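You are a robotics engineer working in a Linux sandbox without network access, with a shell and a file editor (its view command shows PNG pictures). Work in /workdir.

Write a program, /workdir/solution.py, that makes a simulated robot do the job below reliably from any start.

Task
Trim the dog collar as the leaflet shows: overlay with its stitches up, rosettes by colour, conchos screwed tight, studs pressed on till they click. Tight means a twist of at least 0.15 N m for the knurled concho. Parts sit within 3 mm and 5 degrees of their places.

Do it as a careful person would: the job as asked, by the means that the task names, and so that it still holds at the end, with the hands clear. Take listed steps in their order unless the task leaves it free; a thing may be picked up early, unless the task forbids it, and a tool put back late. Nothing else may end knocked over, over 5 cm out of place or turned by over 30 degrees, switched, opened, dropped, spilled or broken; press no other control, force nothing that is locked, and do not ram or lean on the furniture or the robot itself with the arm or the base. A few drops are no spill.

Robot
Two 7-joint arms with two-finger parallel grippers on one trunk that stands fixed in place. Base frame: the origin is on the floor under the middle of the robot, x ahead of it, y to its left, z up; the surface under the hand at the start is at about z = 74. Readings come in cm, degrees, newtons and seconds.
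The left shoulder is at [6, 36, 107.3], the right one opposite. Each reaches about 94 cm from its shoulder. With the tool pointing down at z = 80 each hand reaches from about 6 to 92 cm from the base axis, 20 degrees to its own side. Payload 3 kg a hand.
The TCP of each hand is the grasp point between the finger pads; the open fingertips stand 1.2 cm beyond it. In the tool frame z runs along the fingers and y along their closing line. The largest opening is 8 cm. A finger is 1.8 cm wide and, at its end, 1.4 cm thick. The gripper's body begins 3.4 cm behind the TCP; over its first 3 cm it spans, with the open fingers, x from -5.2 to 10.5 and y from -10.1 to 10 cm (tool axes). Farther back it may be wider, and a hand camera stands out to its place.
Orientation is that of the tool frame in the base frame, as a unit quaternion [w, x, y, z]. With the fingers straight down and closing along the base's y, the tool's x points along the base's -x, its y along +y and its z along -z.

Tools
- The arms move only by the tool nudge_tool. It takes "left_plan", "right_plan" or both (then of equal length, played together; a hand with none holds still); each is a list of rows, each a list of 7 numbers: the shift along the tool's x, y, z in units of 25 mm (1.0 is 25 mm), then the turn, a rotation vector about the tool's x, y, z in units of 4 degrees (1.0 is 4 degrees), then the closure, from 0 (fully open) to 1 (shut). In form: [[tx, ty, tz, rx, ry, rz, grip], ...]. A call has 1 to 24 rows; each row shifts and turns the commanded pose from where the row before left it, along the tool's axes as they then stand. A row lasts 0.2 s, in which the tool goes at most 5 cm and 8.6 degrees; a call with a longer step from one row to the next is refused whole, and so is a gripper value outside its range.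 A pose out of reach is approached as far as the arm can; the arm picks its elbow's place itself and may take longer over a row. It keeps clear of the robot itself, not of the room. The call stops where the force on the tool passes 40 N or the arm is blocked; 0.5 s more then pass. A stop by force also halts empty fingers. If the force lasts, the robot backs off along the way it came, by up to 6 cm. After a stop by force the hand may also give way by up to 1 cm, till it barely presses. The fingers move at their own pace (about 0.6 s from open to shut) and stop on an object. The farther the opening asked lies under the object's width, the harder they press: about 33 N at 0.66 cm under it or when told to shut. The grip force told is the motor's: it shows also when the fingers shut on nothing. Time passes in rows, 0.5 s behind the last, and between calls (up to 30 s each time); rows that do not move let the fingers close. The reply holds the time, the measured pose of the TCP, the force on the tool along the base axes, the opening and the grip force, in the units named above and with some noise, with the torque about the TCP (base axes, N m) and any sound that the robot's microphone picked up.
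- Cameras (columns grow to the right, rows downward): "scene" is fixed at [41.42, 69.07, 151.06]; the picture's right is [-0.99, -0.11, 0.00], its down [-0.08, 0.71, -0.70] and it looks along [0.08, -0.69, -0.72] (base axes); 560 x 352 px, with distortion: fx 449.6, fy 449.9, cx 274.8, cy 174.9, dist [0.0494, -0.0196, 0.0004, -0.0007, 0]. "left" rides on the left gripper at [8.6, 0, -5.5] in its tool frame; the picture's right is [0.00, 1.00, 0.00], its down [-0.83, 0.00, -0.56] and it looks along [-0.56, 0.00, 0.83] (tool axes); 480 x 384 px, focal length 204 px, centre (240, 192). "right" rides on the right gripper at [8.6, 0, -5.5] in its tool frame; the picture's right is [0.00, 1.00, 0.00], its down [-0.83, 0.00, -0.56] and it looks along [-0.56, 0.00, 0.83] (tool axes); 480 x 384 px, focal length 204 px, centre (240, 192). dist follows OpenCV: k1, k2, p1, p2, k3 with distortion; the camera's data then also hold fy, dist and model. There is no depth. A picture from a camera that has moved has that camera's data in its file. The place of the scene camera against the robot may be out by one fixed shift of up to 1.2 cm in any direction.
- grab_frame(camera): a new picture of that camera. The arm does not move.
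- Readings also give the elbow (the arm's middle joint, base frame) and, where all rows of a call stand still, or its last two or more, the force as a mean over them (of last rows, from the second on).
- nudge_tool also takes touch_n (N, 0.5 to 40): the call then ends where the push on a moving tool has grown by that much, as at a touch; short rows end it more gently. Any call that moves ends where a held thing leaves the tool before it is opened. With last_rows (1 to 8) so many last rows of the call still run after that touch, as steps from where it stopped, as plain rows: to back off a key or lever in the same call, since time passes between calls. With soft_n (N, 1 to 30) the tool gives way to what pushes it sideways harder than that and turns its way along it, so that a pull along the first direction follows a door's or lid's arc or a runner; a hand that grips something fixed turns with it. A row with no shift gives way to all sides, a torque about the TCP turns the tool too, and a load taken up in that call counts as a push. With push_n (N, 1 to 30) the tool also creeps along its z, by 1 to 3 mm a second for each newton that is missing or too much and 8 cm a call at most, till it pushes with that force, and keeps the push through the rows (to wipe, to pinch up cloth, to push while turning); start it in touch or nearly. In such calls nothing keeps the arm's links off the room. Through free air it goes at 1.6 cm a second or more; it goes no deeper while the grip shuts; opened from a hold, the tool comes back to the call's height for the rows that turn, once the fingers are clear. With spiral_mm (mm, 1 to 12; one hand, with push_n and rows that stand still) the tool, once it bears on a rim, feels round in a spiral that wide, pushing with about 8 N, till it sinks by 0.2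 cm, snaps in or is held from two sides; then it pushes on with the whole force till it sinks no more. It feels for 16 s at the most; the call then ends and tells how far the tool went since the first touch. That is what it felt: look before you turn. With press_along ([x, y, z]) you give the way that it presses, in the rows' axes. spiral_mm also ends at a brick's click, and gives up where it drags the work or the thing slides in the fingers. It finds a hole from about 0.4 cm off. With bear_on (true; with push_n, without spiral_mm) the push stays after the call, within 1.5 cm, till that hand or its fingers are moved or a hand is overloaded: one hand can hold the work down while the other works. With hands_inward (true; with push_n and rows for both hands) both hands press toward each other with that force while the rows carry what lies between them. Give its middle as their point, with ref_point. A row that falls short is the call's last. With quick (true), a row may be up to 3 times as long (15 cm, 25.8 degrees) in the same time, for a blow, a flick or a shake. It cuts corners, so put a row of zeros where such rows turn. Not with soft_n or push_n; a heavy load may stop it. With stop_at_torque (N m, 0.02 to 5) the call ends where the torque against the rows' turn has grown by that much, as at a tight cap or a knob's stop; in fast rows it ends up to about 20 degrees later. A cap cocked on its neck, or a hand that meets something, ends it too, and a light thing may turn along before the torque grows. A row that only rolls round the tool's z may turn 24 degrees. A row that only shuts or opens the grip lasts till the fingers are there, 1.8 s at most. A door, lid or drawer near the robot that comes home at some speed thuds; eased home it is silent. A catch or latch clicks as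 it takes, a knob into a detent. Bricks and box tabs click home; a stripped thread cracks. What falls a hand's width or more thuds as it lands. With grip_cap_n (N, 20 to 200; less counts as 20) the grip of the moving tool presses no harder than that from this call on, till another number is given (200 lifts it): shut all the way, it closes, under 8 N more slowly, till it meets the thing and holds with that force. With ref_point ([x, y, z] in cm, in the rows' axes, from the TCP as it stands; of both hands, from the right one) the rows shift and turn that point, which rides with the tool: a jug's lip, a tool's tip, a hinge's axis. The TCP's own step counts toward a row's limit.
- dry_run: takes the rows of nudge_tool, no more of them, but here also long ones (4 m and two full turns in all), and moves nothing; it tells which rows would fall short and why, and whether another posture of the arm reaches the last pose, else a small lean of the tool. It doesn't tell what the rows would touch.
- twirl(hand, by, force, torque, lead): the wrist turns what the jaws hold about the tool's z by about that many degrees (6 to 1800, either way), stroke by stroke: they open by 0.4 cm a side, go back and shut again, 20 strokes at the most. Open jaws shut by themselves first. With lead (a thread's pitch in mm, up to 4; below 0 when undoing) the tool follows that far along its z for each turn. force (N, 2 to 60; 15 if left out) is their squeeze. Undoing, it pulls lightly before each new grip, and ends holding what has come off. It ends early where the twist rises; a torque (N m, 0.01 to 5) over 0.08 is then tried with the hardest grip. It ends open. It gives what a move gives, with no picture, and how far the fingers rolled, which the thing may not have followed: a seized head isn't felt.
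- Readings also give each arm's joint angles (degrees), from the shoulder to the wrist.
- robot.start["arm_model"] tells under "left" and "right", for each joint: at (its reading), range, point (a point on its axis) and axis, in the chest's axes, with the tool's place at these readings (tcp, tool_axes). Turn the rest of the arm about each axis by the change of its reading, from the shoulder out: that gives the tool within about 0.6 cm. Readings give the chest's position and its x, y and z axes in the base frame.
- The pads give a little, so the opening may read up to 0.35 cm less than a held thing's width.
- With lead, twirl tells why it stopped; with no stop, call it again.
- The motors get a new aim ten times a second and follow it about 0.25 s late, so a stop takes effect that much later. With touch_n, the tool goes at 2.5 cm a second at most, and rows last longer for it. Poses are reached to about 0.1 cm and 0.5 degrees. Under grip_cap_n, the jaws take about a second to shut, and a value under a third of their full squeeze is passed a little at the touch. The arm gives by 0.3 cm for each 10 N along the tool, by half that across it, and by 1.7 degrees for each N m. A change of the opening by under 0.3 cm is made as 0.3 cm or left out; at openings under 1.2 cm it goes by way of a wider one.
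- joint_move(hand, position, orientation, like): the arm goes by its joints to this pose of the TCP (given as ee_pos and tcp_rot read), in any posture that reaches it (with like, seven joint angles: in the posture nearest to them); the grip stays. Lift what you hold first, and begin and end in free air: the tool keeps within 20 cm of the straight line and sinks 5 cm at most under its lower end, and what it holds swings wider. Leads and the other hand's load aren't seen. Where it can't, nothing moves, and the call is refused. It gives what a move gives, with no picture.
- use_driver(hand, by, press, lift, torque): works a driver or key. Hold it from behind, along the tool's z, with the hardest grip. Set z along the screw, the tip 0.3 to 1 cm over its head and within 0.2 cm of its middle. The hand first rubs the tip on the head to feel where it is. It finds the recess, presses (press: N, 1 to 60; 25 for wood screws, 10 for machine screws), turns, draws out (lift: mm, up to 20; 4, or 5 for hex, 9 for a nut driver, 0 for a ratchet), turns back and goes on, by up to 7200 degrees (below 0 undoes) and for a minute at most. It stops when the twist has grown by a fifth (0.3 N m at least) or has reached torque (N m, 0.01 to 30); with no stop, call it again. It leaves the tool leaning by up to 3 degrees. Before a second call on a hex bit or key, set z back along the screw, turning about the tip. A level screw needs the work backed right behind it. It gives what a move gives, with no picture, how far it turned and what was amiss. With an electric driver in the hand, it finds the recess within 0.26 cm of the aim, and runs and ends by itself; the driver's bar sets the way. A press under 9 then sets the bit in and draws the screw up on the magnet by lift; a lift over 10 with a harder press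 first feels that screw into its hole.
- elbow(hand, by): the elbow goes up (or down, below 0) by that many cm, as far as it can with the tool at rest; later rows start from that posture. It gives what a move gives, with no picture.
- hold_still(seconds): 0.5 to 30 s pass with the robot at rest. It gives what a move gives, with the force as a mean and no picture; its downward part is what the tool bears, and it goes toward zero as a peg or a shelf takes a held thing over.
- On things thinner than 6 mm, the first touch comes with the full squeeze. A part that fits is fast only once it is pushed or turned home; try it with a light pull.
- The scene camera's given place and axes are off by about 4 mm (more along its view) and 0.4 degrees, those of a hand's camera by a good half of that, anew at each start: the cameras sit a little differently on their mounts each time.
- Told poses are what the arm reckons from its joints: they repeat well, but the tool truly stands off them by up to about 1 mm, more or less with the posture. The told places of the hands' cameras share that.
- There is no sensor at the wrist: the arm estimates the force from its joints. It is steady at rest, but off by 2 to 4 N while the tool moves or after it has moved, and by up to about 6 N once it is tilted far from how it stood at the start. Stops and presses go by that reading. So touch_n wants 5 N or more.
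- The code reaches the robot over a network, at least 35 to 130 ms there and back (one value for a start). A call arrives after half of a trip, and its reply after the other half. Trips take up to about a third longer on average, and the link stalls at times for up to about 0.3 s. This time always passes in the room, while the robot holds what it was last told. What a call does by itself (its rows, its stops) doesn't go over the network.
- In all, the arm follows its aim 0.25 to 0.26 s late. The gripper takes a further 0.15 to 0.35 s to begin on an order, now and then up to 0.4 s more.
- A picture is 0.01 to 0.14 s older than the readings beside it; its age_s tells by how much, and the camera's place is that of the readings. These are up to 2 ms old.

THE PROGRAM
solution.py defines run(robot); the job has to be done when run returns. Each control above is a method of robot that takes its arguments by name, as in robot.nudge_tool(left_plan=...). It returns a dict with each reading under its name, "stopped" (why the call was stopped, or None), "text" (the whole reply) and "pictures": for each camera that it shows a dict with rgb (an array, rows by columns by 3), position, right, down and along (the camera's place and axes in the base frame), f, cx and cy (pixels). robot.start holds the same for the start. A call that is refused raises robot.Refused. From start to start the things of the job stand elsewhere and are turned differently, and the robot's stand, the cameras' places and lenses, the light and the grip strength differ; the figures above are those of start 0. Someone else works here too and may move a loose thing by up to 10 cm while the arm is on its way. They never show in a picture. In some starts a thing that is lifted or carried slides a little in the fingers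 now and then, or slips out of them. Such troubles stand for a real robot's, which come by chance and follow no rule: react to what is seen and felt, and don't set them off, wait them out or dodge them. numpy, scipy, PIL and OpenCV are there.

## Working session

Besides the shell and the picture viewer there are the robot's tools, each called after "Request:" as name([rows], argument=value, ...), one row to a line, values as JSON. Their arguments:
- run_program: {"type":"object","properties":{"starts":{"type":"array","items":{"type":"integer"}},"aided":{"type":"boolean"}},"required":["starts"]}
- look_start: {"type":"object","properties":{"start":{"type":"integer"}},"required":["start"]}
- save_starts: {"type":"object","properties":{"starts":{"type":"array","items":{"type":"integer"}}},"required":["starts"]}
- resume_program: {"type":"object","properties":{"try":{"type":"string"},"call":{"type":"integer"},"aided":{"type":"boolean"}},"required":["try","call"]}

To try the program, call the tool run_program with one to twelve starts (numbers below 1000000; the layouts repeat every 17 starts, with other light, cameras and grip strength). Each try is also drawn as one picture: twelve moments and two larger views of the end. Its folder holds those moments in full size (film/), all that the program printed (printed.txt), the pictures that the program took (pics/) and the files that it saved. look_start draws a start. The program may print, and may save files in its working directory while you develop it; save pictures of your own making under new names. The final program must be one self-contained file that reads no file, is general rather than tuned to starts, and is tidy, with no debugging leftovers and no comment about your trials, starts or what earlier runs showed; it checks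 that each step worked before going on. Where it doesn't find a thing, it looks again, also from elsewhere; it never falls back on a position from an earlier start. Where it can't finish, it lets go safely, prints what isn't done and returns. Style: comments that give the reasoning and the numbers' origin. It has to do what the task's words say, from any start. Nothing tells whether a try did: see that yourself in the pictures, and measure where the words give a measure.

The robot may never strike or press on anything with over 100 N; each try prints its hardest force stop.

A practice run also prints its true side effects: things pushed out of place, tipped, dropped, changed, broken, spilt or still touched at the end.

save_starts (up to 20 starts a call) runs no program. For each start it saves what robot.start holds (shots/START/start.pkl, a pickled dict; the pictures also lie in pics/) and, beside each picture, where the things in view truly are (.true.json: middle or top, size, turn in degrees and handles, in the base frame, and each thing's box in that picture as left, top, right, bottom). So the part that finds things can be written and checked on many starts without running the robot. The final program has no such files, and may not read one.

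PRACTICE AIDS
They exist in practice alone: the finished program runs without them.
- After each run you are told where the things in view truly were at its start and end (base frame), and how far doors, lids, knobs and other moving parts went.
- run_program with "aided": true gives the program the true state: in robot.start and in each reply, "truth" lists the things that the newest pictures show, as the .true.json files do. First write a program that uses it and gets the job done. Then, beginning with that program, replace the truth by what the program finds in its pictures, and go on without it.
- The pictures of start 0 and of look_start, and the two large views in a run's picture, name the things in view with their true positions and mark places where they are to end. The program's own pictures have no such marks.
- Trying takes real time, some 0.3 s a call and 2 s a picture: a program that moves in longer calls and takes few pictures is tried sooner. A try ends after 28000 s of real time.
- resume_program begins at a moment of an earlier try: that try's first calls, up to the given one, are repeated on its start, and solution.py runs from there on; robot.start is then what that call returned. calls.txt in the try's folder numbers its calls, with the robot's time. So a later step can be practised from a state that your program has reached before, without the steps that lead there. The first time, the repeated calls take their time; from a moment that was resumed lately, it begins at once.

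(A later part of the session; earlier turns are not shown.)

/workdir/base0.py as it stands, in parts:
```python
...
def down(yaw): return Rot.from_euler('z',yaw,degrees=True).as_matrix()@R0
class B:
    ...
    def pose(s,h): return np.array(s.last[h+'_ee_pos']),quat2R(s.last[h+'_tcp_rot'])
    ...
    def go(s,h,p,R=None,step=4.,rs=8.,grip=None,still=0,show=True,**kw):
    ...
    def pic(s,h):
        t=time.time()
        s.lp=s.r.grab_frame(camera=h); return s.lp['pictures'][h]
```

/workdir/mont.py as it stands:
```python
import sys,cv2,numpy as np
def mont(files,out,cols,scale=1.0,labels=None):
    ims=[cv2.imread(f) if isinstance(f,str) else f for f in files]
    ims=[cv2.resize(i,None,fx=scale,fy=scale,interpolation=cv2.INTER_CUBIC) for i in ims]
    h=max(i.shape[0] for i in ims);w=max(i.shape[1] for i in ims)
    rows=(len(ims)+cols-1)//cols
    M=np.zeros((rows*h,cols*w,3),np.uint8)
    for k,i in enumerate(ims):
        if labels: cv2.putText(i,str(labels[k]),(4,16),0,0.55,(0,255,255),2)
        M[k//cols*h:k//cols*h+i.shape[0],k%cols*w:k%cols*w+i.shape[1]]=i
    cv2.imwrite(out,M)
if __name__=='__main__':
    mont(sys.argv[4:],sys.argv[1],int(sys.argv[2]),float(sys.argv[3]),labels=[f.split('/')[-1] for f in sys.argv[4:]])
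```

View /workdir/view/a.png

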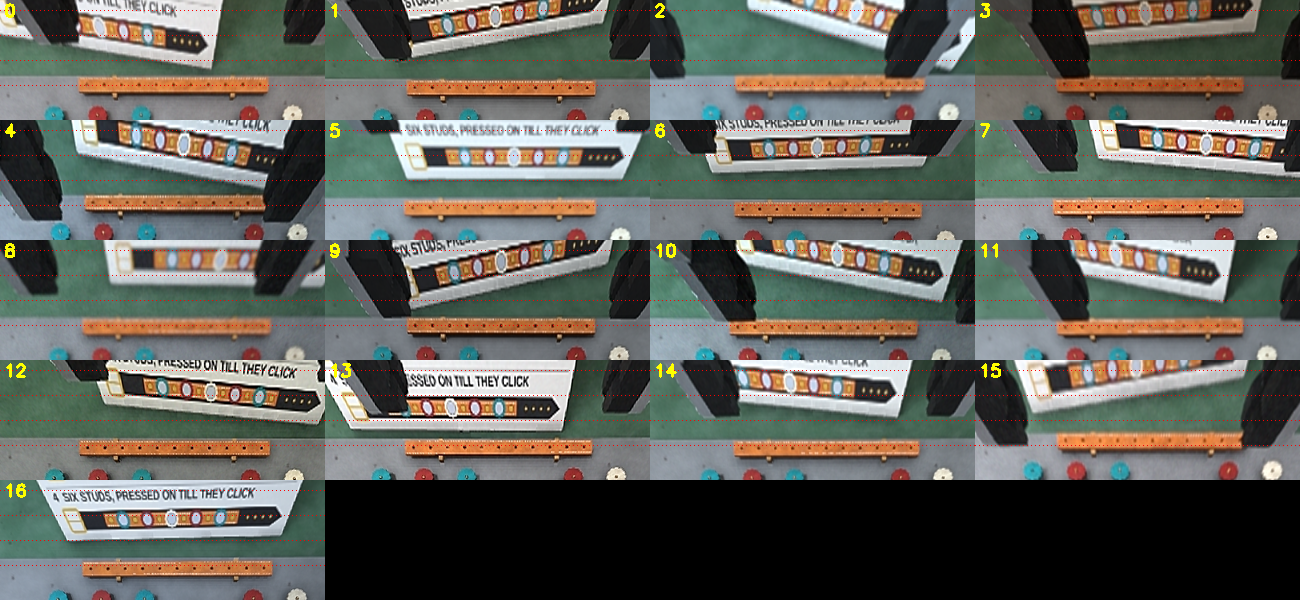

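```bash
cd /workdir
cat >> base0.py <<'E'
    def tell(s,tag,h):
        L=s.last
        extra=[l for l in L['text'].split('\n') if not l.split(':')[0] in L and not l.startswith(('left_','right_','chest','truth'))]
        print(tag,L[h+'_ee_pos'],'F',L[h+'_force'],'T',L[h+'_ft_torque'],'w',L[h+'_grip_width'],L[h+'_grasp_force'],'stop',L['stopped'],extra,{k:v for k,v in L.items() if not k.startswith(('left','right','chest','truth','text','pictures','stopped'))})
    def exact(s,h,p,R,**kw):
        s.go(h,p,R,show=False,**kw)
        for i in range(3):
            q,Rq=s.pose(h)
            if np.abs(q-p).max()<0.025 and np.degrees(Rot.from_matrix(Rq@R.T).magnitude())<0.13: break
            s.go(h,p,R)
    def truth(s,cam,name):
        s.pic(cam); print('   truth',[(t['name'][:6],t['centre'],t['yaw'],t['tilt']) for t in s.lp['truth'] if name in t['name']])
def G(w): return 1-w/8
E
cat base0.py > solution.py; cat >> solution.py <<'E'
def run(robot):
    import sys; sys.stdout=open("log.txt","w",buffering=1)
    b=B(robot); h='left'; D=down(-90)
    b.go('right',[62,-22,88],down(90)@Rot.from_euler('y',-20,degrees=True).as_matrix())
    b.go(h,[66,1.5,95],D,grip=G(4.5))
    b.exact(h,[69.7,1.5,82],D)
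    b.go(h,[69.7,1.5,77.2],D,step=0.5,touch_n=6); b.tell('down',h)
    b.pic('right'); b.pic(h); b.pic('scene')
    b.exact(h,[69.7,1.5,77.2],D)
    b.go(h,[69.7,1.5,77.2],D,grip=1,still=5); b.tell('shut',h); b.truth(h,'overlay')
    b.go(h,[69.7,1.5,80.5],D,step=1); b.truth(h,'overlay')
    b.exact(h,[59.5,1.5,79.2],D,step=2); b.truth(h,'overlay')
    b.exact(h,[57,1.5,78.8],D,step=2); b.truth(h,'overlay'); b.pic('right')
    b.go(h,[57,1.5,76.8],D,step=0.15,touch_n=6); b.tell('down',h); b.truth(h,'overlay'); b.pic('right')
    b.go(h,b.pose(h)[0],D,grip=G(4),still=4); b.tell('open',h); b.truth(h,'overlay')
    b.go(h,[57,1.5,82],D); b.truth(h,'overlay'); b.pic('right')
E
```

```text
(no output)
```

Request:
run_program(starts=[13], aided=true)

```text
start 13: the program ran to its end; ended at 35 s after 37 calls; force stops 1, the hardest at 40 N; side effects: none; picture: runs/006_start13/film.png
truly, at the start (base frame, cm): overlay strap middle [69.7, 1.5, 76.3], turned -90.0 degrees; teal leather rosette middle [64.0, 23.5, 76.4], turned -90.0 degrees; red leather rosette middle [64.0, -12.5, 76.4], turned -90.0 degrees; cream leather rosette middle [64.0, -20.5, 76.4], turned -90.0 degrees; red leather rosette middle [64.0, 15.5, 76.4], turned -90.0 degrees; teal leather rosette middle [64.0, 7.5, 76.4], turned -90.0 degrees; knurled concho middle [46.9, 32.2, 76.1], turned -41.0 degrees; knurled concho middle [50.8, 17.3, 76.1], turned -94.0 degrees; knurled concho middle [48.4, 9.9, 76.1], turned 89.0 degrees; knurled concho middle [42.1, 18.1, 76.1], turned 112.0 degrees; knurled concho middle [42.4, 11.0, 76.1], turned -160.0 degrees; brass stud middle [46.2, -9.6, 76.0], turned -24.0 degrees; brass stud middle [52.3, -13.4, 76.0], turned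 -46.0 degrees; brass stud middle [50.0, -16.5, 76.0], turned 90.0 degrees; brass stud middle [41.6, -5.9, 76.0], turned -114.0 degrees; brass stud middle [40.6, -13.2, 76.0], turned 167.0 degrees
truly, at the end (base frame, cm): overlay strap middle [57.0, 1.5, 76.0], turned -90.0 degrees; teal leather rosette middle [64.0, 23.5, 76.4], turned -90.0 degrees; red leather rosette middle [64.0, -12.5, 76.4], turned -90.0 degrees; cream leather rosette middle [64.0, -20.5, 76.4], turned -90.0 degrees; red leather rosette middle [64.0, 15.5, 76.4], turned -90.0 degrees; teal leather rosette middle [64.0, 7.5, 76.4], turned -90.0 degrees; knurled concho middle [46.9, 32.2, 76.1], turned -41.0 degrees; knurled concho middle [50.8, 17.3, 76.1], turned -94.0 degrees; knurled concho middle [48.4, 9.9, 76.1], turned 89.0 degrees; knurled concho middle [42.1, 18.1, 76.1], turned 112.0 degrees; knurled concho middle [42.4, 11.0, 76.1], turned -160.0 degrees; brass stud middle [46.2, -9.6, 76.0], turned -24.0 degrees; brass stud middle [52.3, -13.4, 76.0], turned -46.0 degrees; brass stud middle [50.0, -16.5, 76.0], turned 90.0 degrees; brass stud middle [41.6, -5.9, 76.0], turned -114.0 degrees; brass stud middle [40.6, -13.2, 76.0], turned 167.0 degrees
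```

```bash
cd /workdir; d=$(ls -d runs/*_start13 | tail -1); cat $d/log.txt; ls $d/pics/*.png | xargs -n1 basename | tr '\n' ' '; python3 mont.py view/a.png 4 0.9 $(ls $d/pics/*.png | tail -n +4)
```

```text
right go [ 62. -22.  88.] err [-0.03  0.08  0.04] [ 0.04 -0.19  0.13] F [-3.1, -0.9, -0.9] w 8.0 0.0 stop None pics [] t 3.0 real 2.9
left go [66.   1.5 95. ] err [ 0.   -0.09  0.02] [-0.24  0.08 -0.16] F [0.0, -0.5, 1.8] w 4.5 0.1 stop None pics [] t 6.0 real 2.8
left go [69.7  1.5 82. ] err [ 0.   -0.02 -0.15] [-0.16  0.16 -0.  ] F [-0.1, -0.7, 0.1] w 4.5 0.0 stop None pics [] t 8.2 real 0.7
left go [69.7  1.5 82. ] err [0.02 0.01 0.03] [ 0.16 -0.16 -0.  ] F [0.7, -0.1, 0.8] w 4.5 0.2 stop None pics [] t 8.9 real 0.7
left go [69.7  1.5 82. ] err [ 0.03 -0.01  0.03] [-0.16  0.16 -0.  ] F [0.5, 0.4, 0.9] w 4.5 0.0 stop None pics [] t 9.8 real 0.7
left go [69.7  1.5 77.2] err [-0.06  0.03  0.8 ] [ 0.32 -0.16 -0.  ] F [0.0, -0.2, 0.7] w 4.5 0.1 stop stopped in row 10 (left hand): the force on the tool changed by as much as was asked; the commanded pose now lies on the row's line, as far along as the tool got pics [] t 12.4 real 2.1
down [69.64, 1.53, 78.0] F [0.0, -0.2, 0.7] T [-0.01, 0.03, -0.04] w 4.5 0.1 stop stopped in row 10 (left hand): the force on the tool changed by as much as was asked; the commanded pose now lies on the row's line, as far along as the tool got [] {'t': 12.4}
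left go [69.7  1.5 77.2] err [ 0.15 -0.09  0.16] [ 0.08 -0.57 -0.16] F [-1.8, -0.5, 1.5] w 4.5 0.0 stop stopped in row 1 (left hand): the force on the tool passed its limit at 40 N (the readings are from after the stop); the commanded pose is now the measured one pics [] t 14.8 real 1.2
left go [69.7  1.5 77.2] err [-0.01  0.09 -0.07] [-0.24 -0.08 -0.08] F [-0.1, -0.3, 1.4] w 4.5 0.2 stop None pics [] t 15.6 real 0.6
left go [69.7  1.5 77.2] err [-0.07 -0.05  0.02] [ 0.16  0.16 -0.08] F [-0.7, 0.7, 1.2] w 4.5 0.0 stop None pics [] t 16.4 real 0.7
left go [69.7  1.5 77.2] err [0.05 0.   0.01] [0.08 0.24 0.4 ] F [-0.7, 0.6, 0.3] w 2.54 31.2 stop None pics [] t 18.2 real 2.0
shut [69.75, 1.5, 77.21] F [-0.7, 0.6, 0.3] T [-0.13, 0.02, 0.14] w 2.54 31.2 stop None [] {'t': 18.2, 'stops so far': '1, the hardest at 40 N'}
   truth [('overla', [69.7, 1.5, 76.4], -90.0, 0)]
left go [69.7  1.5 80.5] err [ 0.01  0.06 -0.03] [-0.16 -0.   -0.08] F [1.0, -0.7, 0.9] w 2.54 31.0 stop None pics [] t 19.9 real 2.6
   truth [('overla', [69.7, 1.6, 79.6], -90.0, 1)]
left go [59.5  1.5 79.2] err [ 0.01 -0.02  0.  ] [ 0.16  0.   -0.16] F [-0.6, 0.5, 0.6] w 2.54 30.9 stop None pics [] t 22.6 real 1.2
left go [59.5  1.5 79.2] err [ 0.02 -0.02  0.  ] [ 0.16  0.   -0.16] F [-0.4, 0.7, 0.4] w 2.54 30.7 stop None pics [] t 23.4 real 1.3
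left go [59.5  1.5 79.2] err [-0.06  0.1   0.01] [-0.32 -0.32  0.4 ] F [0.1, 1.0, 0.5] w 2.54 30.9 stop None pics [] t 24.2 real 1.7
   truth [('overla', [59.5, 1.6, 78.4], -90.0, 1)]
left go [57.   1.5 78.8] err [-0.01 -0.05  0.  ] [ 0.08  0.08 -0.  ] F [1.3, -0.4, 1.3] w 2.54 31.0 stop None pics [] t 26.2 real 1.5
left go [57.   1.5 78.8] err [ 0.   -0.04 -0.01] [-0.24  0.41 -0.  ] F [1.0, 0.1, 1.7] w 2.54 31.5 stop None pics [] t 27.0 real 1.4
left go [57.   1.5 78.8] err [-0.03  0.06 -0.04] [ 0.08  0.08 -0.16] F [0.9, 0.9, 1.4] w 2.54 31.0 stop None pics [] t 27.8 real 1.3
   truth [('overla', [57.0, 1.6, 77.9], -90.0, 0)]
left go [57.   1.5 76.8] err [-0.03  0.06  0.3 ] [-0.32 -0.32 -0.  ] F [0.2, 1.3, 3.1] w 2.54 29.9 stop stopped in row 14 (left hand): the force on the tool changed by as much as was asked; the commanded pose now lies on the row's line, as far along as the tool got pics [] t 31.6 real 8.7
down [56.97, 1.56, 77.1] F [0.2, 1.3, 3.1] T [0.0, -0.05, 0.06] w 2.54 29.9 stop stopped in row 14 (left hand): the force on the tool changed by as much as was asked; the commanded pose now lies on the row's line, as far along as the tool got [] {'t': 31.6, 'stops so far': '1, the hardest at 40 N'}
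   truth [('overla', [57.0, 1.5, 76.2], -90.0, 1)]
left go [56.97  1.56 77.1 ] err [ 0.01 -0.01  0.  ] [0.08 0.08 0.16] F [-0.1, 0.6, 2.6] w 4.03 0.1 stop None pics [] t 33.3 real 3.4
open [56.98, 1.55, 77.1] F [-0.1, 0.6, 2.6] T [0.03, -0.15, -0.04] w 4.03 0.1 stop None [] {'t': 33.3, 'stops so far': '1, the hardest at 40 N'}
   truth [('overla', [57.0, 1.5, 76.0], -90.0, 0)]
left go [57.   1.5 82. ] err [-0.06 -0.01 -0.02] [ 0.  0. -0.] F [-0.9, 0.1, 0.8] w 4.03 0.1 stop None pics [] t 34.4 real 1.0
   truth [('overla', [57.0, 1.5, 76.0], -90.0, 0)]
000_left.png 000_right.png 000_scene.png 010_right.png 011_left.png 012_scene.png 019_left.png 021_left.png 027_left.png 032_left.png 033_right.png 036_left.png 037_right.png 039_left.png 041_left.png 042_right.png 
```

View /workdir/view/a.png

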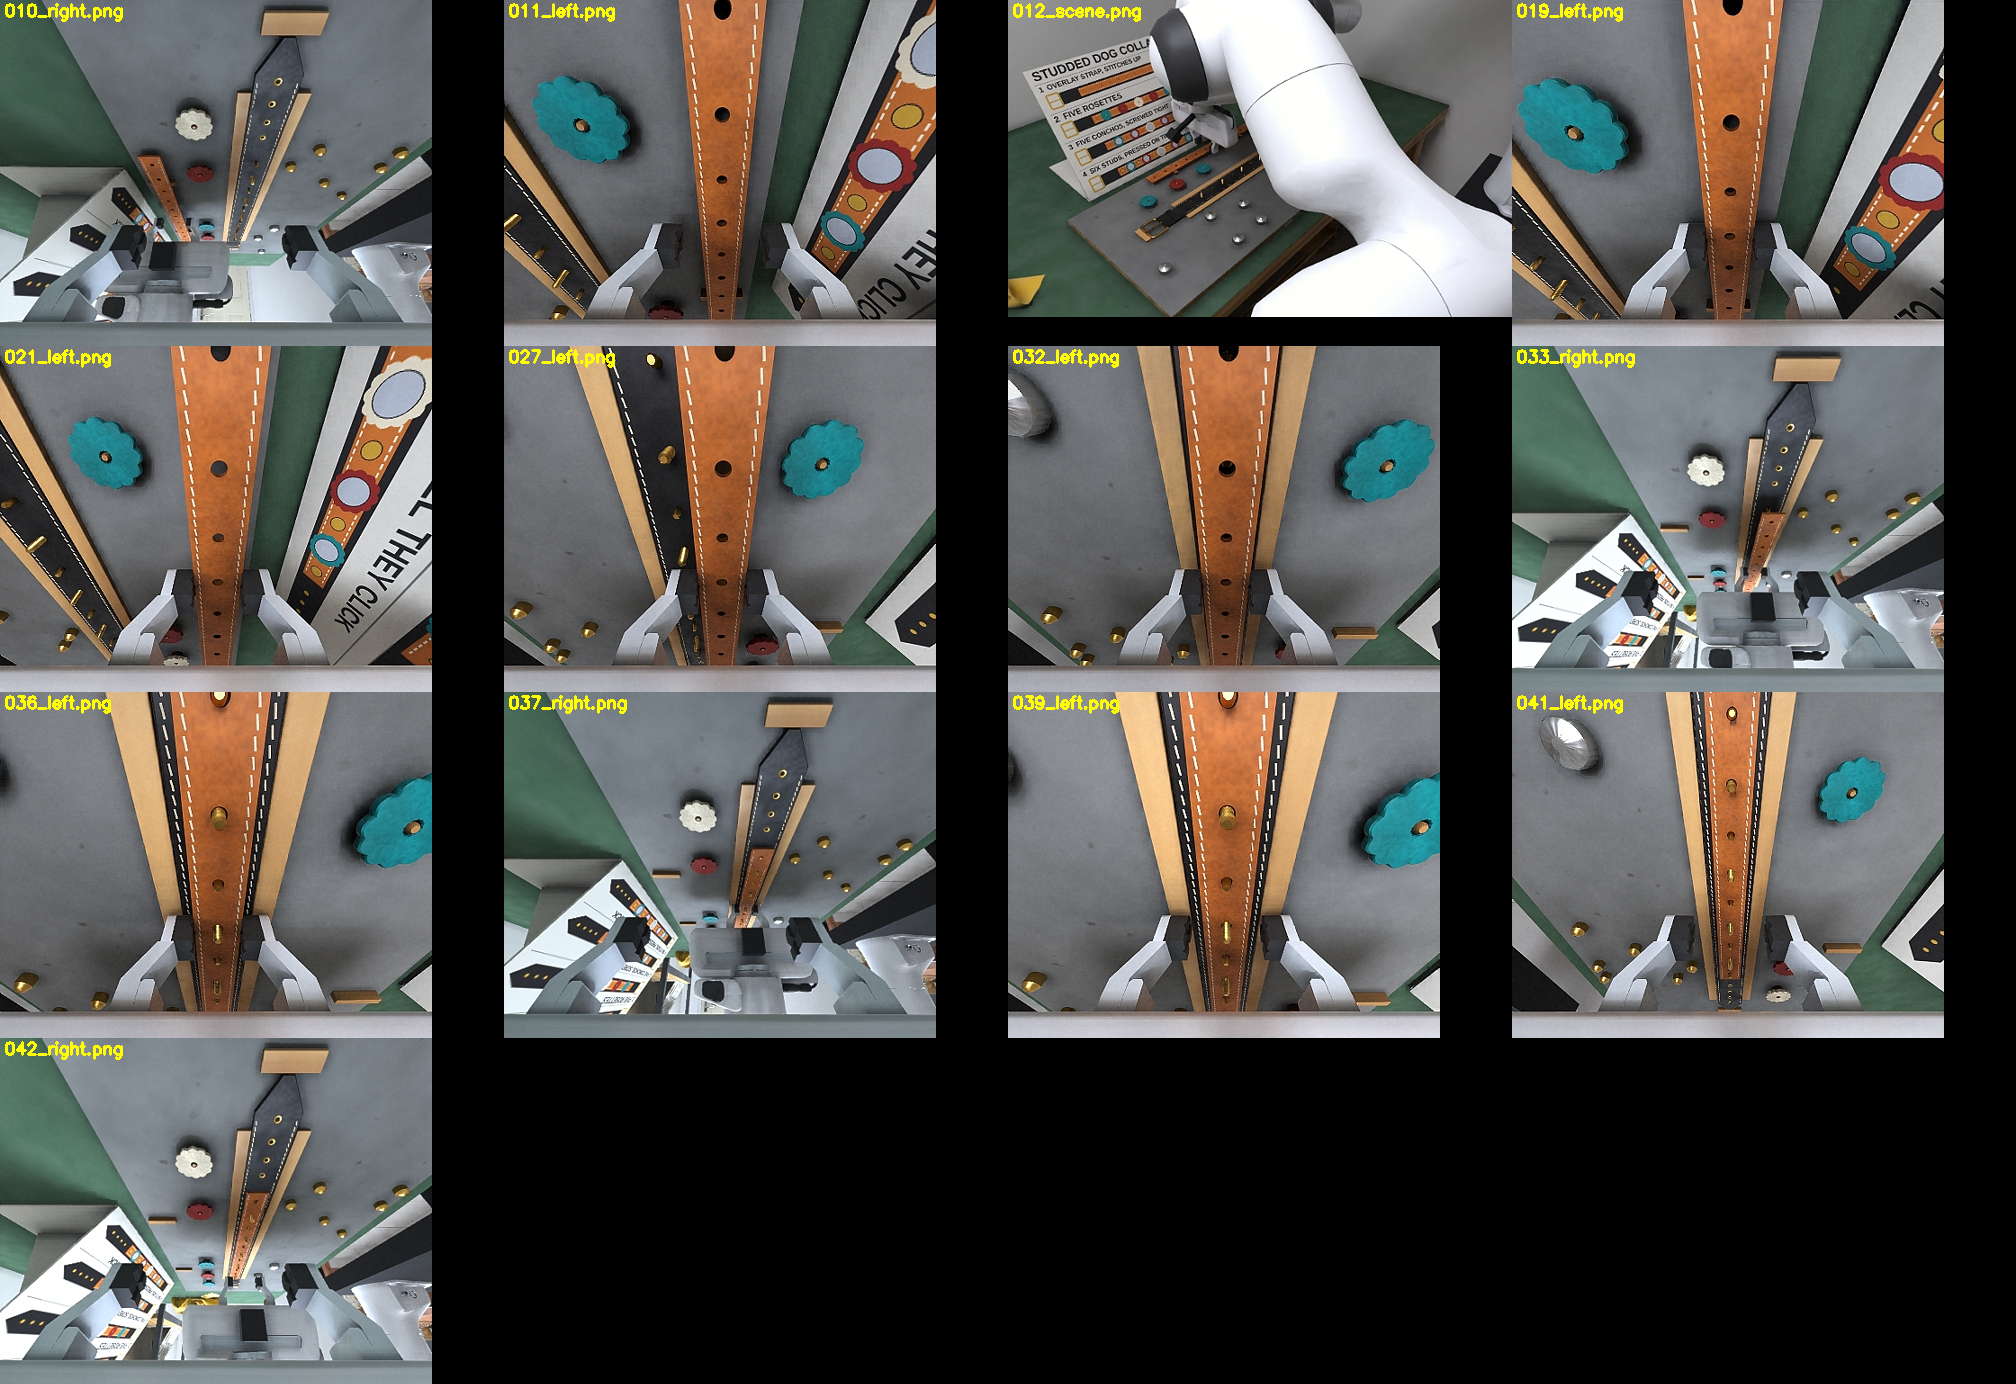

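```bash
cd /workdir
cat base0.py > solution.py; cat >> solution.py <<'E'
def run(robot):
    import sys; sys.stdout=open("log.txt","w",buffering=1)
    b=B(robot); h='left'; D=down(-90); b.last=robot.hold_still(seconds=0.5); b.grip[h]=G(4.03)
    def st(tag,**k):
        p,R=b.pose(h); print(tag,p,b.last['left_joint angles'],np.degrees(Rot.from_matrix(R@D.T).as_rotvec()).round(2),b.last['left_force'])
    st('0')
    for i in range(3): b.last=robot.hold_still(seconds=1); st('hold')
    for i in range(4): b.last=robot.nudge_tool(left_plan=[[0,0,0,0,0,0,b.grip[h]]]); st('zero')
    for i in range(8): b.last=robot.nudge_tool(left_plan=[[0.008,0,0,0,0,0,b.grip[h]]]); st('x+0.2mm')
    for i in range(6): b.last=robot.nudge_tool(left_plan=[[0,0.008,0,0,0,0,b.grip[h]]]+[[0,0,0,0,0,0,b.grip[h]]]*5); st('y+0.2mm still')
    for i in range(6):
        b.last=robot.nudge_tool(left_plan=[[0,0,0.04*(-1)**i,0,0,0,b.grip[h]]]*10); st('z1cm')
        b.last=robot.hold_still(seconds=1); st('   hold')
    for i in range(6):
        b.last=robot.nudge_tool(left_plan=[[0,0,0.04,0,0,0,b.grip[h]]]*2); st('z2mm')
E
```

```text
(no output)
```

Request:
resume_program(try="006_start13", call=37, aided=true)

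```text
start 13: the program ran to its end; ended at 92 s after 40 calls; force stops 1, the hardest at 40 N; side effects: none; picture: runs/007_start13/film.png
truly, at the start (base frame, cm): overlay strap middle [69.7, 1.5, 76.3], turned -90.0 degrees; teal leather rosette middle [64.0, 23.5, 76.4], turned -90.0 degrees; red leather rosette middle [64.0, -12.5, 76.4], turned -90.0 degrees; cream leather rosette middle [64.0, -20.5, 76.4], turned -90.0 degrees; red leather rosette middle [64.0, 15.5, 76.4], turned -90.0 degrees; teal leather rosette middle [64.0, 7.5, 76.4], turned -90.0 degrees; knurled concho middle [46.9, 32.2, 76.1], turned -41.0 degrees; knurled concho middle [50.8, 17.3, 76.1], turned -94.0 degrees; knurled concho middle [48.4, 9.9, 76.1], turned 89.0 degrees; knurled concho middle [42.1, 18.1, 76.1], turned 112.0 degrees; knurled concho middle [42.4, 11.0, 76.1], turned -160.0 degrees; brass stud middle [46.2, -9.6, 76.0], turned -24.0 degrees; brass stud middle [52.3, -13.4, 76.0], turned -46.0 degrees; brass stud middle [50.0, -16.5, 76.0], turned 90.0 degrees; brass stud middle [41.6, -5.9, 76.0], turned -114.0 degrees; brass stud middle [40.6, -13.2, 76.0], turned 167.0 degrees
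truly, at the end (base frame, cm): overlay strap middle [57.0, 1.5, 76.0], turned -90.0 degrees; teal leather rosette middle [64.0, 23.5, 76.4], turned -90.0 degrees; red leather rosette middle [64.0, -12.5, 76.4], turned -90.0 degrees; cream leather rosette middle [64.0, -20.5, 76.4], turned -90.0 degrees; red leather rosette middle [64.0, 15.5, 76.4], turned -90.0 degrees; teal leather rosette middle [64.0, 7.5, 76.4], turned -90.0 degrees; knurled concho middle [46.9, 32.2, 76.1], turned -41.0 degrees; knurled concho middle [50.8, 17.3, 76.1], turned -94.0 degrees; knurled concho middle [48.4, 9.9, 76.1], turned 89.0 degrees; knurled concho middle [42.1, 18.1, 76.1], turned 112.0 degrees; knurled concho middle [42.4, 11.0, 76.1], turned -160.0 degrees; brass stud middle [46.2, -9.6, 76.0], turned -24.0 degrees; brass stud middle [52.3, -13.4, 76.0], turned -46.0 degrees; brass stud middle [50.0, -16.5, 76.0], turned 90.0 degrees; brass stud middle [41.6, -5.9, 76.0], turned -114.0 degrees; brass stud middle [40.6, -13.2, 76.0], turned 167.0 degrees
```

```bash
cd /workdir; d=$(ls -d runs/* | tail -1); echo $d; cat $d/log.txt
```

```text
runs/007_start13
0 [56.92  1.48 81.94] [20.4, 33.7, 13.9, 112.1, -13.2, 35.8, -47.1] [0.08 0.08 0.08] [-0.9, 0.1, 1.0]
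hold [56.92  1.48 81.94] [20.4, 33.7, 13.9, 112.1, -13.2, 35.8, -47.1] [ 0.08  0.08 -0.  ] [-1.1, 0.1, 1.0]
hold [56.92  1.48 81.94] [20.4, 33.7, 13.9, 112.1, -13.2, 35.8, -47.1] [ 0.08  0.08 -0.  ] [-1.1, 0.0, 1.1]
hold [56.92  1.48 81.94] [20.4, 33.7, 13.9, 112.1, -13.2, 35.8, -47.1] [0.08 0.08 0.08] [-1.1, 0.0, 1.0]
zero [56.92  1.48 81.94] [20.4, 33.7, 13.9, 112.1, -13.2, 35.8, -47.1] [ 0.08  0.08 -0.  ] [-1.2, -0.1, 0.9]
zero [56.92  1.48 81.94] [20.4, 33.7, 13.9, 112.1, -13.2, 35.8, -47.1] [ 0.08  0.08 -0.  ] [-1.1, -0.1, 0.8]
zero [56.92  1.48 81.94] [20.4, 33.7, 13.9, 112.1, -13.2, 35.8, -47.1] [0.08 0.08 0.08] [-1.0, 0.1, 0.8]
zero [56.92  1.48 81.94] [20.4, 33.7, 13.9, 112.1, -13.2, 35.8, -47.1] [ 0.08  0.08 -0.  ] [-1.2, 0.0, 0.8]
x+0.2mm [57.    1.56 81.95] [20.3, 33.7, 13.9, 112.0, -13.2, 35.9, -47.3] [ 0.08  0.08 -0.  ] [-1.1, -0.6, 0.9]
x+0.2mm [56.99  1.56 81.95] [20.3, 33.7, 13.9, 112.1, -13.2, 35.9, -47.2] [ 0.08  0.08 -0.  ] [-1.1, -0.4, 0.9]
x+0.2mm [57.    1.56 81.95] [20.3, 33.7, 13.9, 112.1, -13.2, 35.9, -47.2] [ 0.08  0.08 -0.  ] [-1.2, -0.4, 0.9]
x+0.2mm [56.99  1.56 81.95] [20.3, 33.7, 13.9, 112.1, -13.2, 35.9, -47.2] [ 0.08  0.08 -0.  ] [-1.1, -0.4, 0.9]
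x+0.2mm [57.    1.56 81.95] [20.3, 33.7, 13.9, 112.1, -13.2, 35.9, -47.2] [ 0.08  0.08 -0.  ] [-1.2, -0.5, 0.9]
x+0.2mm [56.99  1.55 81.95] [20.3, 33.7, 13.9, 112.1, -13.2, 35.9, -47.2] [ 0.08  0.08 -0.  ] [-1.2, -0.5, 1.0]
x+0.2mm [57.    1.56 81.95] [20.3, 33.7, 13.9, 112.1, -13.2, 35.9, -47.2] [ 0.08  0.08 -0.  ] [-1.1, -0.5, 1.0]
x+0.2mm [56.99  1.71 81.97] [20.2, 33.6, 13.9, 112.2, -13.2, 35.8, -47.4] [0.08 0.08 0.08] [-1.0, -1.1, 1.3]
y+0.2mm still [56.99  1.7  81.96] [20.2, 33.6, 13.9, 112.2, -13.2, 35.8, -47.4] [ 0.08  0.08 -0.  ] [-0.8, -1.2, 1.3]
y+0.2mm still [56.99  1.7  81.96] [20.2, 33.6, 13.9, 112.2, -13.2, 35.8, -47.4] [ 0.08  0.08 -0.  ] [-0.9, -1.2, 1.1]
y+0.2mm still [57.07  1.65 81.96] [20.2, 33.7, 13.9, 112.1, -13.2, 35.9, -47.4] [0.08 0.08 0.08] [-0.7, -1.5, 0.7]
y+0.2mm still [57.07  1.65 81.96] [20.2, 33.7, 13.9, 112.1, -13.2, 35.9, -47.4] [ 0.08  0.08 -0.  ] [-0.8, -1.5, 0.6]
y+0.2mm still [57.07  1.65 81.96] [20.2, 33.7, 13.9, 112.1, -13.2, 35.9, -47.4] [0.08 0.08 0.08] [-0.7, -1.5, 0.7]
y+0.2mm still [57.07  1.65 81.96] [20.2, 33.7, 13.9, 112.1, -13.2, 35.9, -47.4] [0.08 0.08 0.08] [-0.7, -1.4, 0.8]
z1cm [57.1   1.63 80.95] [20.5, 35.0, 13.5, 111.7, -13.6, 35.0, -47.1] [ 0.08  0.08 -0.  ] [0.2, -1.1, 2.1]
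   hold [57.1   1.62 80.96] [20.5, 34.9, 13.5, 111.7, -13.6, 35.0, -47.1] [ 0.08  0.08 -0.  ] [0.2, -1.2, 2.0]
z1cm [57.14  1.64 81.98] [20.2, 33.8, 13.9, 111.9, -13.2, 35.9, -47.4] [0.08 0.08 0.08] [1.4, -0.2, 0.5]
   hold [57.13  1.64 81.96] [20.2, 33.8, 13.9, 111.9, -13.2, 35.9, -47.4] [ 0.08  0.08 -0.  ] [1.3, -0.3, 0.4]
z1cm [57.13  1.67 81.04] [20.4, 34.9, 13.6, 111.7, -13.6, 35.0, -47.1] [ 0.08  0.08 -0.  ] [0.4, -2.2, 1.9]
   hold [57.13  1.67 81.04] [20.4, 34.9, 13.6, 111.7, -13.6, 35.0, -47.1] [ 0.08  0.08 -0.  ] [0.3, -2.0, 1.8]
z1cm [57.12  1.62 82.01] [20.1, 33.7, 14.0, 111.9, -13.3, 36.0, -47.3] [0.08 0.08 0.08] [0.2, -0.8, 0.9]
   hold [57.11  1.62 81.99] [20.2, 33.8, 14.0, 111.9, -13.3, 36.0, -47.3] [ 0.08  0.08 -0.  ] [0.2, -1.0, 0.7]
z1cm [57.12  1.64 81.01] [20.4, 34.9, 13.6, 111.7, -13.7, 35.0, -47.1] [ 0.08  0.08 -0.  ] [-0.7, -0.5, 1.2]
   hold [57.12  1.64 81.01] [20.4, 34.9, 13.6, 111.7, -13.7, 35.0, -47.1] [ 0.08  0.08 -0.  ] [-0.8, -0.5, 1.1]
z1cm [57.1   1.61 81.98] [20.1, 33.8, 14.0, 111.9, -13.3, 35.9, -47.3] [0.08 0.08 0.08] [0.1, 0.7, -1.3]
   hold [57.1   1.61 81.96] [20.1, 33.8, 14.0, 111.9, -13.3, 35.9, -47.3] [ 0.08  0.08 -0.  ] [0.1, 0.7, -1.2]
z2mm [57.12  1.6  81.8 ] [20.2, 34.0, 13.9, 111.9, -13.4, 35.8, -47.2] [ 0.08  0.08 -0.  ] [-0.2, 0.7, -0.9]
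z2mm [57.1   1.61 81.55] [20.2, 34.3, 13.9, 111.8, -13.5, 35.6, -47.2] [ 0.08  0.08 -0.  ] [0.4, 0.7, 0.0]
z2mm [57.12  1.59 81.35] [20.3, 34.5, 13.8, 111.7, -13.6, 35.4, -47.1] [ 0.08  0.08 -0.  ] [0.1, 0.0, 1.2]
z2mm [57.13  1.59 81.16] [20.3, 34.8, 13.7, 111.7, -13.6, 35.2, -47.1] [ 0.08  0.08 -0.  ] [0.1, -0.7, 1.8]
z2mm [57.12  1.6  80.94] [20.4, 35.0, 13.6, 111.6, -13.7, 35.0, -47.0] [ 0.08  0.08 -0.  ] [0.3, -1.3, 1.8]
z2mm [57.14  1.6  80.74] [20.4, 35.3, 13.6, 111.6, -13.8, 34.8, -47.0] [ 0.08  0.08 -0.  ] [0.4, -0.1, 1.4]
```

```bash
cd /workdir
cat >> base0.py <<'E'
def desc(b,h,p,D,hs=(1.2,0.6),**kw):
    for dz in hs: b.go(h,np.array(p)+[0,0,dz],D,show=False,step=3)
    b.go(h,p,D,show=False,**kw)
def grip(b,h,g,n=4,**kw):
    b.grip[h]=g; b.last=b.r.nudge_tool(**{h+'_plan':[[0,0,0,0,0,0,g]]*n},**kw)
B.desc=desc; B.setgrip=grip
E
cat base0.py > solution.py; cat >> solution.py <<'E'
def run(robot):
    import sys; sys.stdout=open("log.txt","w",buffering=1)
    b=B(robot); h='left'; D=down(-90); b.last=robot.hold_still(seconds=0.5); b.grip[h]=G(5)
    b.go('right',[50,-30,95],down(90),show=False)
    b.go(h,[64,7.5,81],D,show=False); b.desc(h,[64,7.5,77.25],D); b.setgrip(h,1,1); b.tell('ros shut',h)
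    b.go(h,[64,7.5,80.5],D,show=False,step=1); b.truth(h,'teal')
    b.go(h,[57,14.3,80.5],D,show=False); b.desc(h,[57,14.3,78.5],D); b.tell('over',h); b.pic(h)
    b.go(h,[57,14.3,76.9],D,step=0.15,touch_n=6,show=False); b.tell('down',h); b.truth(h,'teal')
    b.setgrip(h,G(4.8),1); b.go(h,[57,14.3,81],D,show=False); b.truth(h,'teal')
    b.go(h,[48.4,9.9,81],D,show=False,grip=G(4)); b.desc(h,[48.4,9.9,76.8],D); b.setgrip(h,1,1); b.tell('con shut',h); b.pic(h)
    b.go(h,[48.4,9.9,80.5],D,show=False,step=1); b.truth(h,'concho')
    b.go(h,[57,14.3,80.5],D,show=False); b.desc(h,[57,14.3,78.9],D); b.tell('over',h); b.pic(h)
    b.go(h,[57,14.3,77.8],D,step=0.1,touch_n=6,show=False); b.tell('down',h); b.truth(h,'concho')
    for i in range(6):
        b.last=robot.twirl(hand=h,by=720,force=15,torque=0.2,lead=0.7); b.tell('twirl',h); print(b.last['left_joint angles']); b.truth(h,'concho')
        if b.last['stopped']: break
    print(b.last['text'])
    b.go(h,b.pose(h)[0]+[0,0,3],show=False,grip=G(4)); b.go(h,[57,14.3,81],D,show=False); b.truth(h,'concho')
    b.go(h,[46.2,-9.6,81],D,show=False,grip=G(3)); b.desc(h,[46.2,-9.6,76.75],D); b.setgrip(h,1,1); b.tell('stud shut',h); b.pic(h)
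    b.go(h,[46.2,-9.6,80.5],D,show=False,step=1); b.truth(h,'stud')
    b.go(h,[57,11.1,80.5],D,show=False); b.desc(h,[57,11.1,78.5],D); b.tell('over',h); b.pic(h)
    b.go(h,[57,11.1,77.2],D,step=0.1,touch_n=6,show=False); b.tell('down',h); b.truth(h,'stud')
    for i in range(6):
        b.last=robot.nudge_tool(left_plan=[[0,0,0.06,0,0,0,1]]+[[0,0,0,0,0,0,1]]*2); b.tell('push',h)
    b.truth(h,'stud')
    b.go(h,b.pose(h)[0],D,show=False);b.last=robot.nudge_tool(left_plan=[[0,0,-0.1,0,0,0,1]]*3);b.tell('back',h)
    b.setgrip(h,G(3),1); b.go(h,[57,11.1,81],D,show=False); b.truth(h,'stud')
E
```

```text
(no output)
```

Request:
resume_program(try="006_start13", call=37, aided=true)

```text
start 13: the program ran to its end; ended at 210 s after 70 calls; force stops 0; side effects: none; picture: runs/008_start13/film.png
truly, at the start (base frame, cm): overlay strap middle [69.7, 1.5, 76.3], turned -90.0 degrees; teal leather rosette middle [64.0, 23.5, 76.4], turned -90.0 degrees; red leather rosette middle [64.0, -12.5, 76.4], turned -90.0 degrees; cream leather rosette middle [64.0, -20.5, 76.4], turned -90.0 degrees; red leather rosette middle [64.0, 15.5, 76.4], turned -90.0 degrees; teal leather rosette middle [64.0, 7.5, 76.4], turned -90.0 degrees; knurled concho middle [46.9, 32.2, 76.1], turned -41.0 degrees; knurled concho middle [50.8, 17.3, 76.1], turned -94.0 degrees; knurled concho middle [48.4, 9.9, 76.1], turned 89.0 degrees; knurled concho middle [42.1, 18.1, 76.1], turned 112.0 degrees; knurled concho middle [42.4, 11.0, 76.1], turned -160.0 degrees; brass stud middle [46.2, -9.6, 76.0], turned -24.0 degrees; brass stud middle [52.3, -13.4, 76.0], turned -46.0 degrees; brass stud middle [50.0, -16.5, 76.0], turned 90.0 degrees; brass stud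 middle [41.6, -5.9, 76.0], turned -114.0 degrees; brass stud middle [40.6, -13.2, 76.0], turned 167.0 degrees
truly, at the end (base frame, cm): overlay strap middle [57.0, 1.5, 76.0], turned -90.0 degrees; teal leather rosette middle [64.0, 23.5, 76.4], turned -90.0 degrees; red leather rosette middle [64.0, -12.5, 76.4], turned -90.0 degrees; cream leather rosette middle [64.0, -20.5, 76.4], turned -90.0 degrees; red leather rosette middle [64.0, 15.5, 76.4], turned -90.0 degrees; teal leather rosette middle [57.0, 14.3, 76.4], turned -90.0 degrees; knurled concho middle [46.9, 32.2, 76.1], turned -41.0 degrees; knurled concho middle [50.8, 17.3, 76.1], turned -94.0 degrees; knurled concho middle [57.0, 14.3, 77.3], turned 81.0 degrees; knurled concho middle [42.1, 18.1, 76.1], turned 112.0 degrees; knurled concho middle [42.4, 11.0, 76.1], turned -160.0 degrees; brass stud middle [57.0, 11.1, 76.8], turned -22.0 degrees; brass stud middle [52.3, -13.4, 76.0], turned -46.0 degrees; brass stud middle [50.0, -16.5, 76.0], turned 90.0 degrees; brass stud middle [41.6, -5.9, 76.0], turned -114.0 degrees; brass stud middle [40.6, -13.2, 76.0], turned 167.0 degrees
```

```bash
cd /workdir; d=$(ls -d runs/* | tail -1); echo $d; python3 - $d <<'E'
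import sys,re
prev=set()
for l in open(sys.argv[1]+'/log.txt'):
    if 'truth' in l[:10]:
        t=eval(l[9:]); print('   truth',[x for x in t if str(x) not in prev]); prev|={str(x) for x in t}
    elif not l.startswith(('left_','right','chest','t:')): print(l.rstrip().replace("'stops so far': '1, the hardest at 40 N'",'').replace('; the commanded pose now lies on the row\'s line, as far along as the tool got',''))
E
python3 mont.py view/a.png 5 0.75 $(ls $d/pics/*left.png | tail -n +2)
```

```text
runs/008_start13
ros shut [63.97, 7.51, 77.17] F [-0.1, -1.1, 1.5] T [0.07, -0.08, 0.0] w 3.48 31.1 stop None [] {'t': 43.0, }
   truth [('teal l', [64.0, 23.5, 76.4], -90.0, 0), ('teal l', [64.0, 7.6, 79.7], -90.0, 0)]
over [56.95, 14.26, 78.45] F [0.5, 0.3, 1.0] T [0.13, -0.07, 0.18] w 3.48 31.0 stop None [] {'t': 48.2, }
down [56.98, 14.34, 77.15] F [1.3, 0.7, 2.2] T [-0.01, 0.12, 0.16] w 3.48 30.9 stop stopped in row 11 (left hand): the force on the tool changed by as much as was asked [] {'t': 51.3, }
   truth [('teal l', [57.0, 14.3, 76.4], -90.0, 0)]
   truth []
con shut [48.4, 9.86, 76.8] F [0.5, 1.3, 0.2] T [-0.1, 0.14, 0.11] w 2.31 30.8 stop None [] {'t': 58.5, }
   truth [('knurle', [46.9, 32.2, 76.1], -41.0, 0), ('knurle', [50.8, 17.3, 76.1], -94.0, 0), ('knurle', [48.4, 10.0, 79.7], 88.0, 0), ('knurle', [42.1, 18.1, 76.1], 112.0, 0), ('knurle', [42.4, 11.0, 76.1], -160.0, 0)]
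over [57.04, 14.37, 78.92] F [-1.1, 0.1, 0.8] T [0.05, -0.25, 0.21] w 2.31 31.1 stop None [] {'t': 63.9, }
down [56.97, 14.3, 78.3] F [0.5, 0.8, 1.6] T [-0.19, -0.09, -0.06] w 2.31 30.7 stop stopped in row 8 (left hand): the force on the tool changed by as much as was asked [] {'t': 66.2, }
   truth [('knurle', [57.0, 14.4, 77.6], 88.0, 0)]
twirl [56.94, 14.36, 78.2] F [0.8, -0.6, -0.5] T [0.09, 0.06, 0.06] w 3.72 0.1 stop None [] {'t': 116.5, , 'fingers rolled': 720.0, 'strokes': 6}
[4.2, 32.1, 17.1, 124.1, -21.1, 26.9, -52.2]
   truth [('knurle', [57.0, 14.3, 77.4], 88.0, 0)]
twirl [56.94, 14.39, 78.2] F [-0.6, -1.1, 1.2] T [0.1, -0.12, 0.03] w 3.69 0.0 stop None [] {'t': 167.8, , 'fingers rolled': 720.0, 'strokes': 6}
[2.2, 32.6, 19.0, 123.5, -22.3, 28.4, -51.7]
   truth [('knurle', [56.9, 14.3, 77.3], 97.0, 0)]
twirl [56.97, 14.41, 78.21] F [0.2, 1.0, 0.9] T [-0.12, -0.1, -0.03] w 3.67 0.0 stop the twist at the wrist rose to the torque asked for [] {'t': 181.1, , 'fingers rolled': 22.0, 'strokes': 2}
[-3.7, 34.0, 24.6, 123.0, -28.7, 29.9, -77.7]
   truth [('knurle', [57.0, 14.3, 77.3], 81.0, 0)]
stops so far: 1, the hardest at 40 N
fingers rolled: 22.0
strokes: 2
stopped: the twist at the wrist rose to the torque asked for
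   truth []
stud shut [46.15, -9.59, 76.76] F [-0.8, -0.7, 0.8] T [0.08, -0.12, 0.05] w 1.13 30.8 stop None [] {'t': 190.0, }
   truth [('brass ', [46.2, -9.5, 79.7], -22.0, 1), ('brass ', [52.3, -13.4, 76.0], -46.0, 0), ('brass ', [50.0, -16.5, 76.0], 90.0, 0), ('brass ', [41.6, -5.9, 76.0], -114.0, 0), ('brass ', [40.6, -13.2, 76.0], 167.0, 0)]
over [56.96, 11.16, 78.46] F [-0.2, 0.4, 0.8] T [0.06, 0.0, 0.19] w 1.13 30.9 stop None [] {'t': 195.8, }
down [56.98, 11.15, 77.67] F [-1.5, -0.4, 1.7] T [-0.03, -0.09, 0.02] w 1.13 30.8 stop stopped in row 11 (left hand): the force on the tool changed by as much as was asked [] {'t': 198.7, }
   truth [('brass ', [57.0, 11.2, 76.9], -22.0, 0)]
push [56.99, 11.15, 77.66] F [-2.7, 0.2, 5.7] T [-0.01, -0.08, 0.02] w 1.13 30.9 stop None [] {'t': 200.0, }
push [56.99, 11.13, 77.65] F [-3.6, 0.7, 8.2] T [-0.01, -0.06, 0.02] w 1.13 31.0 stop None [] {'t': 201.4, }
push [57.0, 11.13, 77.64] F [-4.4, 1.2, 10.4] T [0.0, -0.05, 0.02] w 1.13 31.1 stop None [] {'t': 202.6, }
push [57.02, 11.12, 77.63] F [-6.0, 2.0, 15.0] T [0.02, -0.03, 0.02] w 1.13 31.7 stop None [] {'t': 203.8, }
push [57.02, 11.15, 77.55] F [-7.3, 2.4, 16.4] T [0.11, -0.03, 0.01] w 1.13 30.6 stop None [] {'t': 204.9, 'heard': 'snap', }
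push [57.02, 11.15, 77.55] F [-8.1, 3.0, 20.4] T [0.12, 0.0, 0.01] w 1.13 30.9 stop None [] {'t': 206.1, }
   truth [('brass ', [57.0, 11.1, 76.8], -22.0, 0)]
back [57.02, 11.14, 77.55] F [-2.1, 0.0, 4.7] T [0.04, -0.09, 0.01] w 1.13 31.0 stop None [] {'t': 208.2, }
   truth []
```

```bash
cd /workdir
grep -n twirl runs/008_start13/calls.txt; head -2 runs/008_start13/calls.txt; ls -l --time-style=full-iso runs/004_start*/printed.txt runs/004_start*/solution.py runs/008_start13/{solution.py,log.txt} | awk '{print $7,$9}' | cut -c1-8,19-
cat base0.py > solution.py; cat >> solution.py <<'E'
def run(robot):
    import sys; sys.stdout=open("log.txt","w",buffering=1)
    b=B(robot); h='left'
    for tq in (0.1,0.15,0.2,0.2,0.25,0.3,0.35,0.4,0.5,0.6,0.8):
        b.last=robot.twirl(hand=h,by=120,force=15,torque=tq,lead=0.7); b.tell('twirl %.2f'%tq,h); b.pic(h); print([(t['centre'],t['yaw']) for t in b.lp['truth'] if 'concho' in t['name'] and t['centre'][0]>55])
E
```

```text
72:72 116.5 s twirl
74:74 167.8 s twirl
76:76 181.1 s twirl
1 3.0 s nudge_tool
2 6.0 s nudge_tool
16:29:23 runs/004_start0/printed.txt
16:29:05 runs/004_start0/solution.py
16:28:48 runs/004_start1/printed.txt
16:28:27 runs/004_start1/solution.py
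16:28:50 runs/004_start2/printed.txt
16:28:29 runs/004_start2/solution.py
16:28:52 runs/004_start3/printed.txt
16:28:28 runs/004_start3/solution.py
16:29:21 runs/004_start4/printed.txt
16:29:04 runs/004_start4/solution.py
16:29:22 runs/004_start5/printed.txt
16:29:04 runs/004_start5/solution.py
16:29:20 runs/004_start6/printed.txt
16:29:05 runs/004_start6/solution.py
16:29:51 runs/004_start7/printed.txt
16:29:35 runs/004_start7/solution.py
16:28:48 runs/004_start8/printed.txt
16:28:27 runs/004_start8/solution.py
16:48:58 runs/008_start13/log.txt
16:41:11 runs/008_start13/solution.py
```

```bash
cd /workdir; sed -i "s/print(tag,L\[h+'_ee_pos'\]/print(time.strftime('%M:%S'),tag,L[h+'_ee_pos']/" base0.py solution.py; ls -l --time-style=full-iso runs/008_start13/pics/*.png | awk '{print substr($7,1,8),$9}' | sed 's/runs.*\///' | tr '\n' ';'
```

```text
00:00:00 044_right.png;00:00:00 054_left.png;00:00:00 060_left.png;00:00:00 063_left.png;00:00:00 066_left.png;00:00:00 073_left.png;00:00:00 075_left.png;00:00:00 081_left.png;00:00:00 083_left.png;00:00:00 086_left.png;00:00:00 089_left.png;00:00:00 092_left.png;00:00:00 095_left.png;00:00:00 101_left.png;00:00:00 104_left.png;00:00:00 109_left.png;00:00:00 111_left.png;00:00:00 119_left.png;00:00:00 124_left.png;
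```

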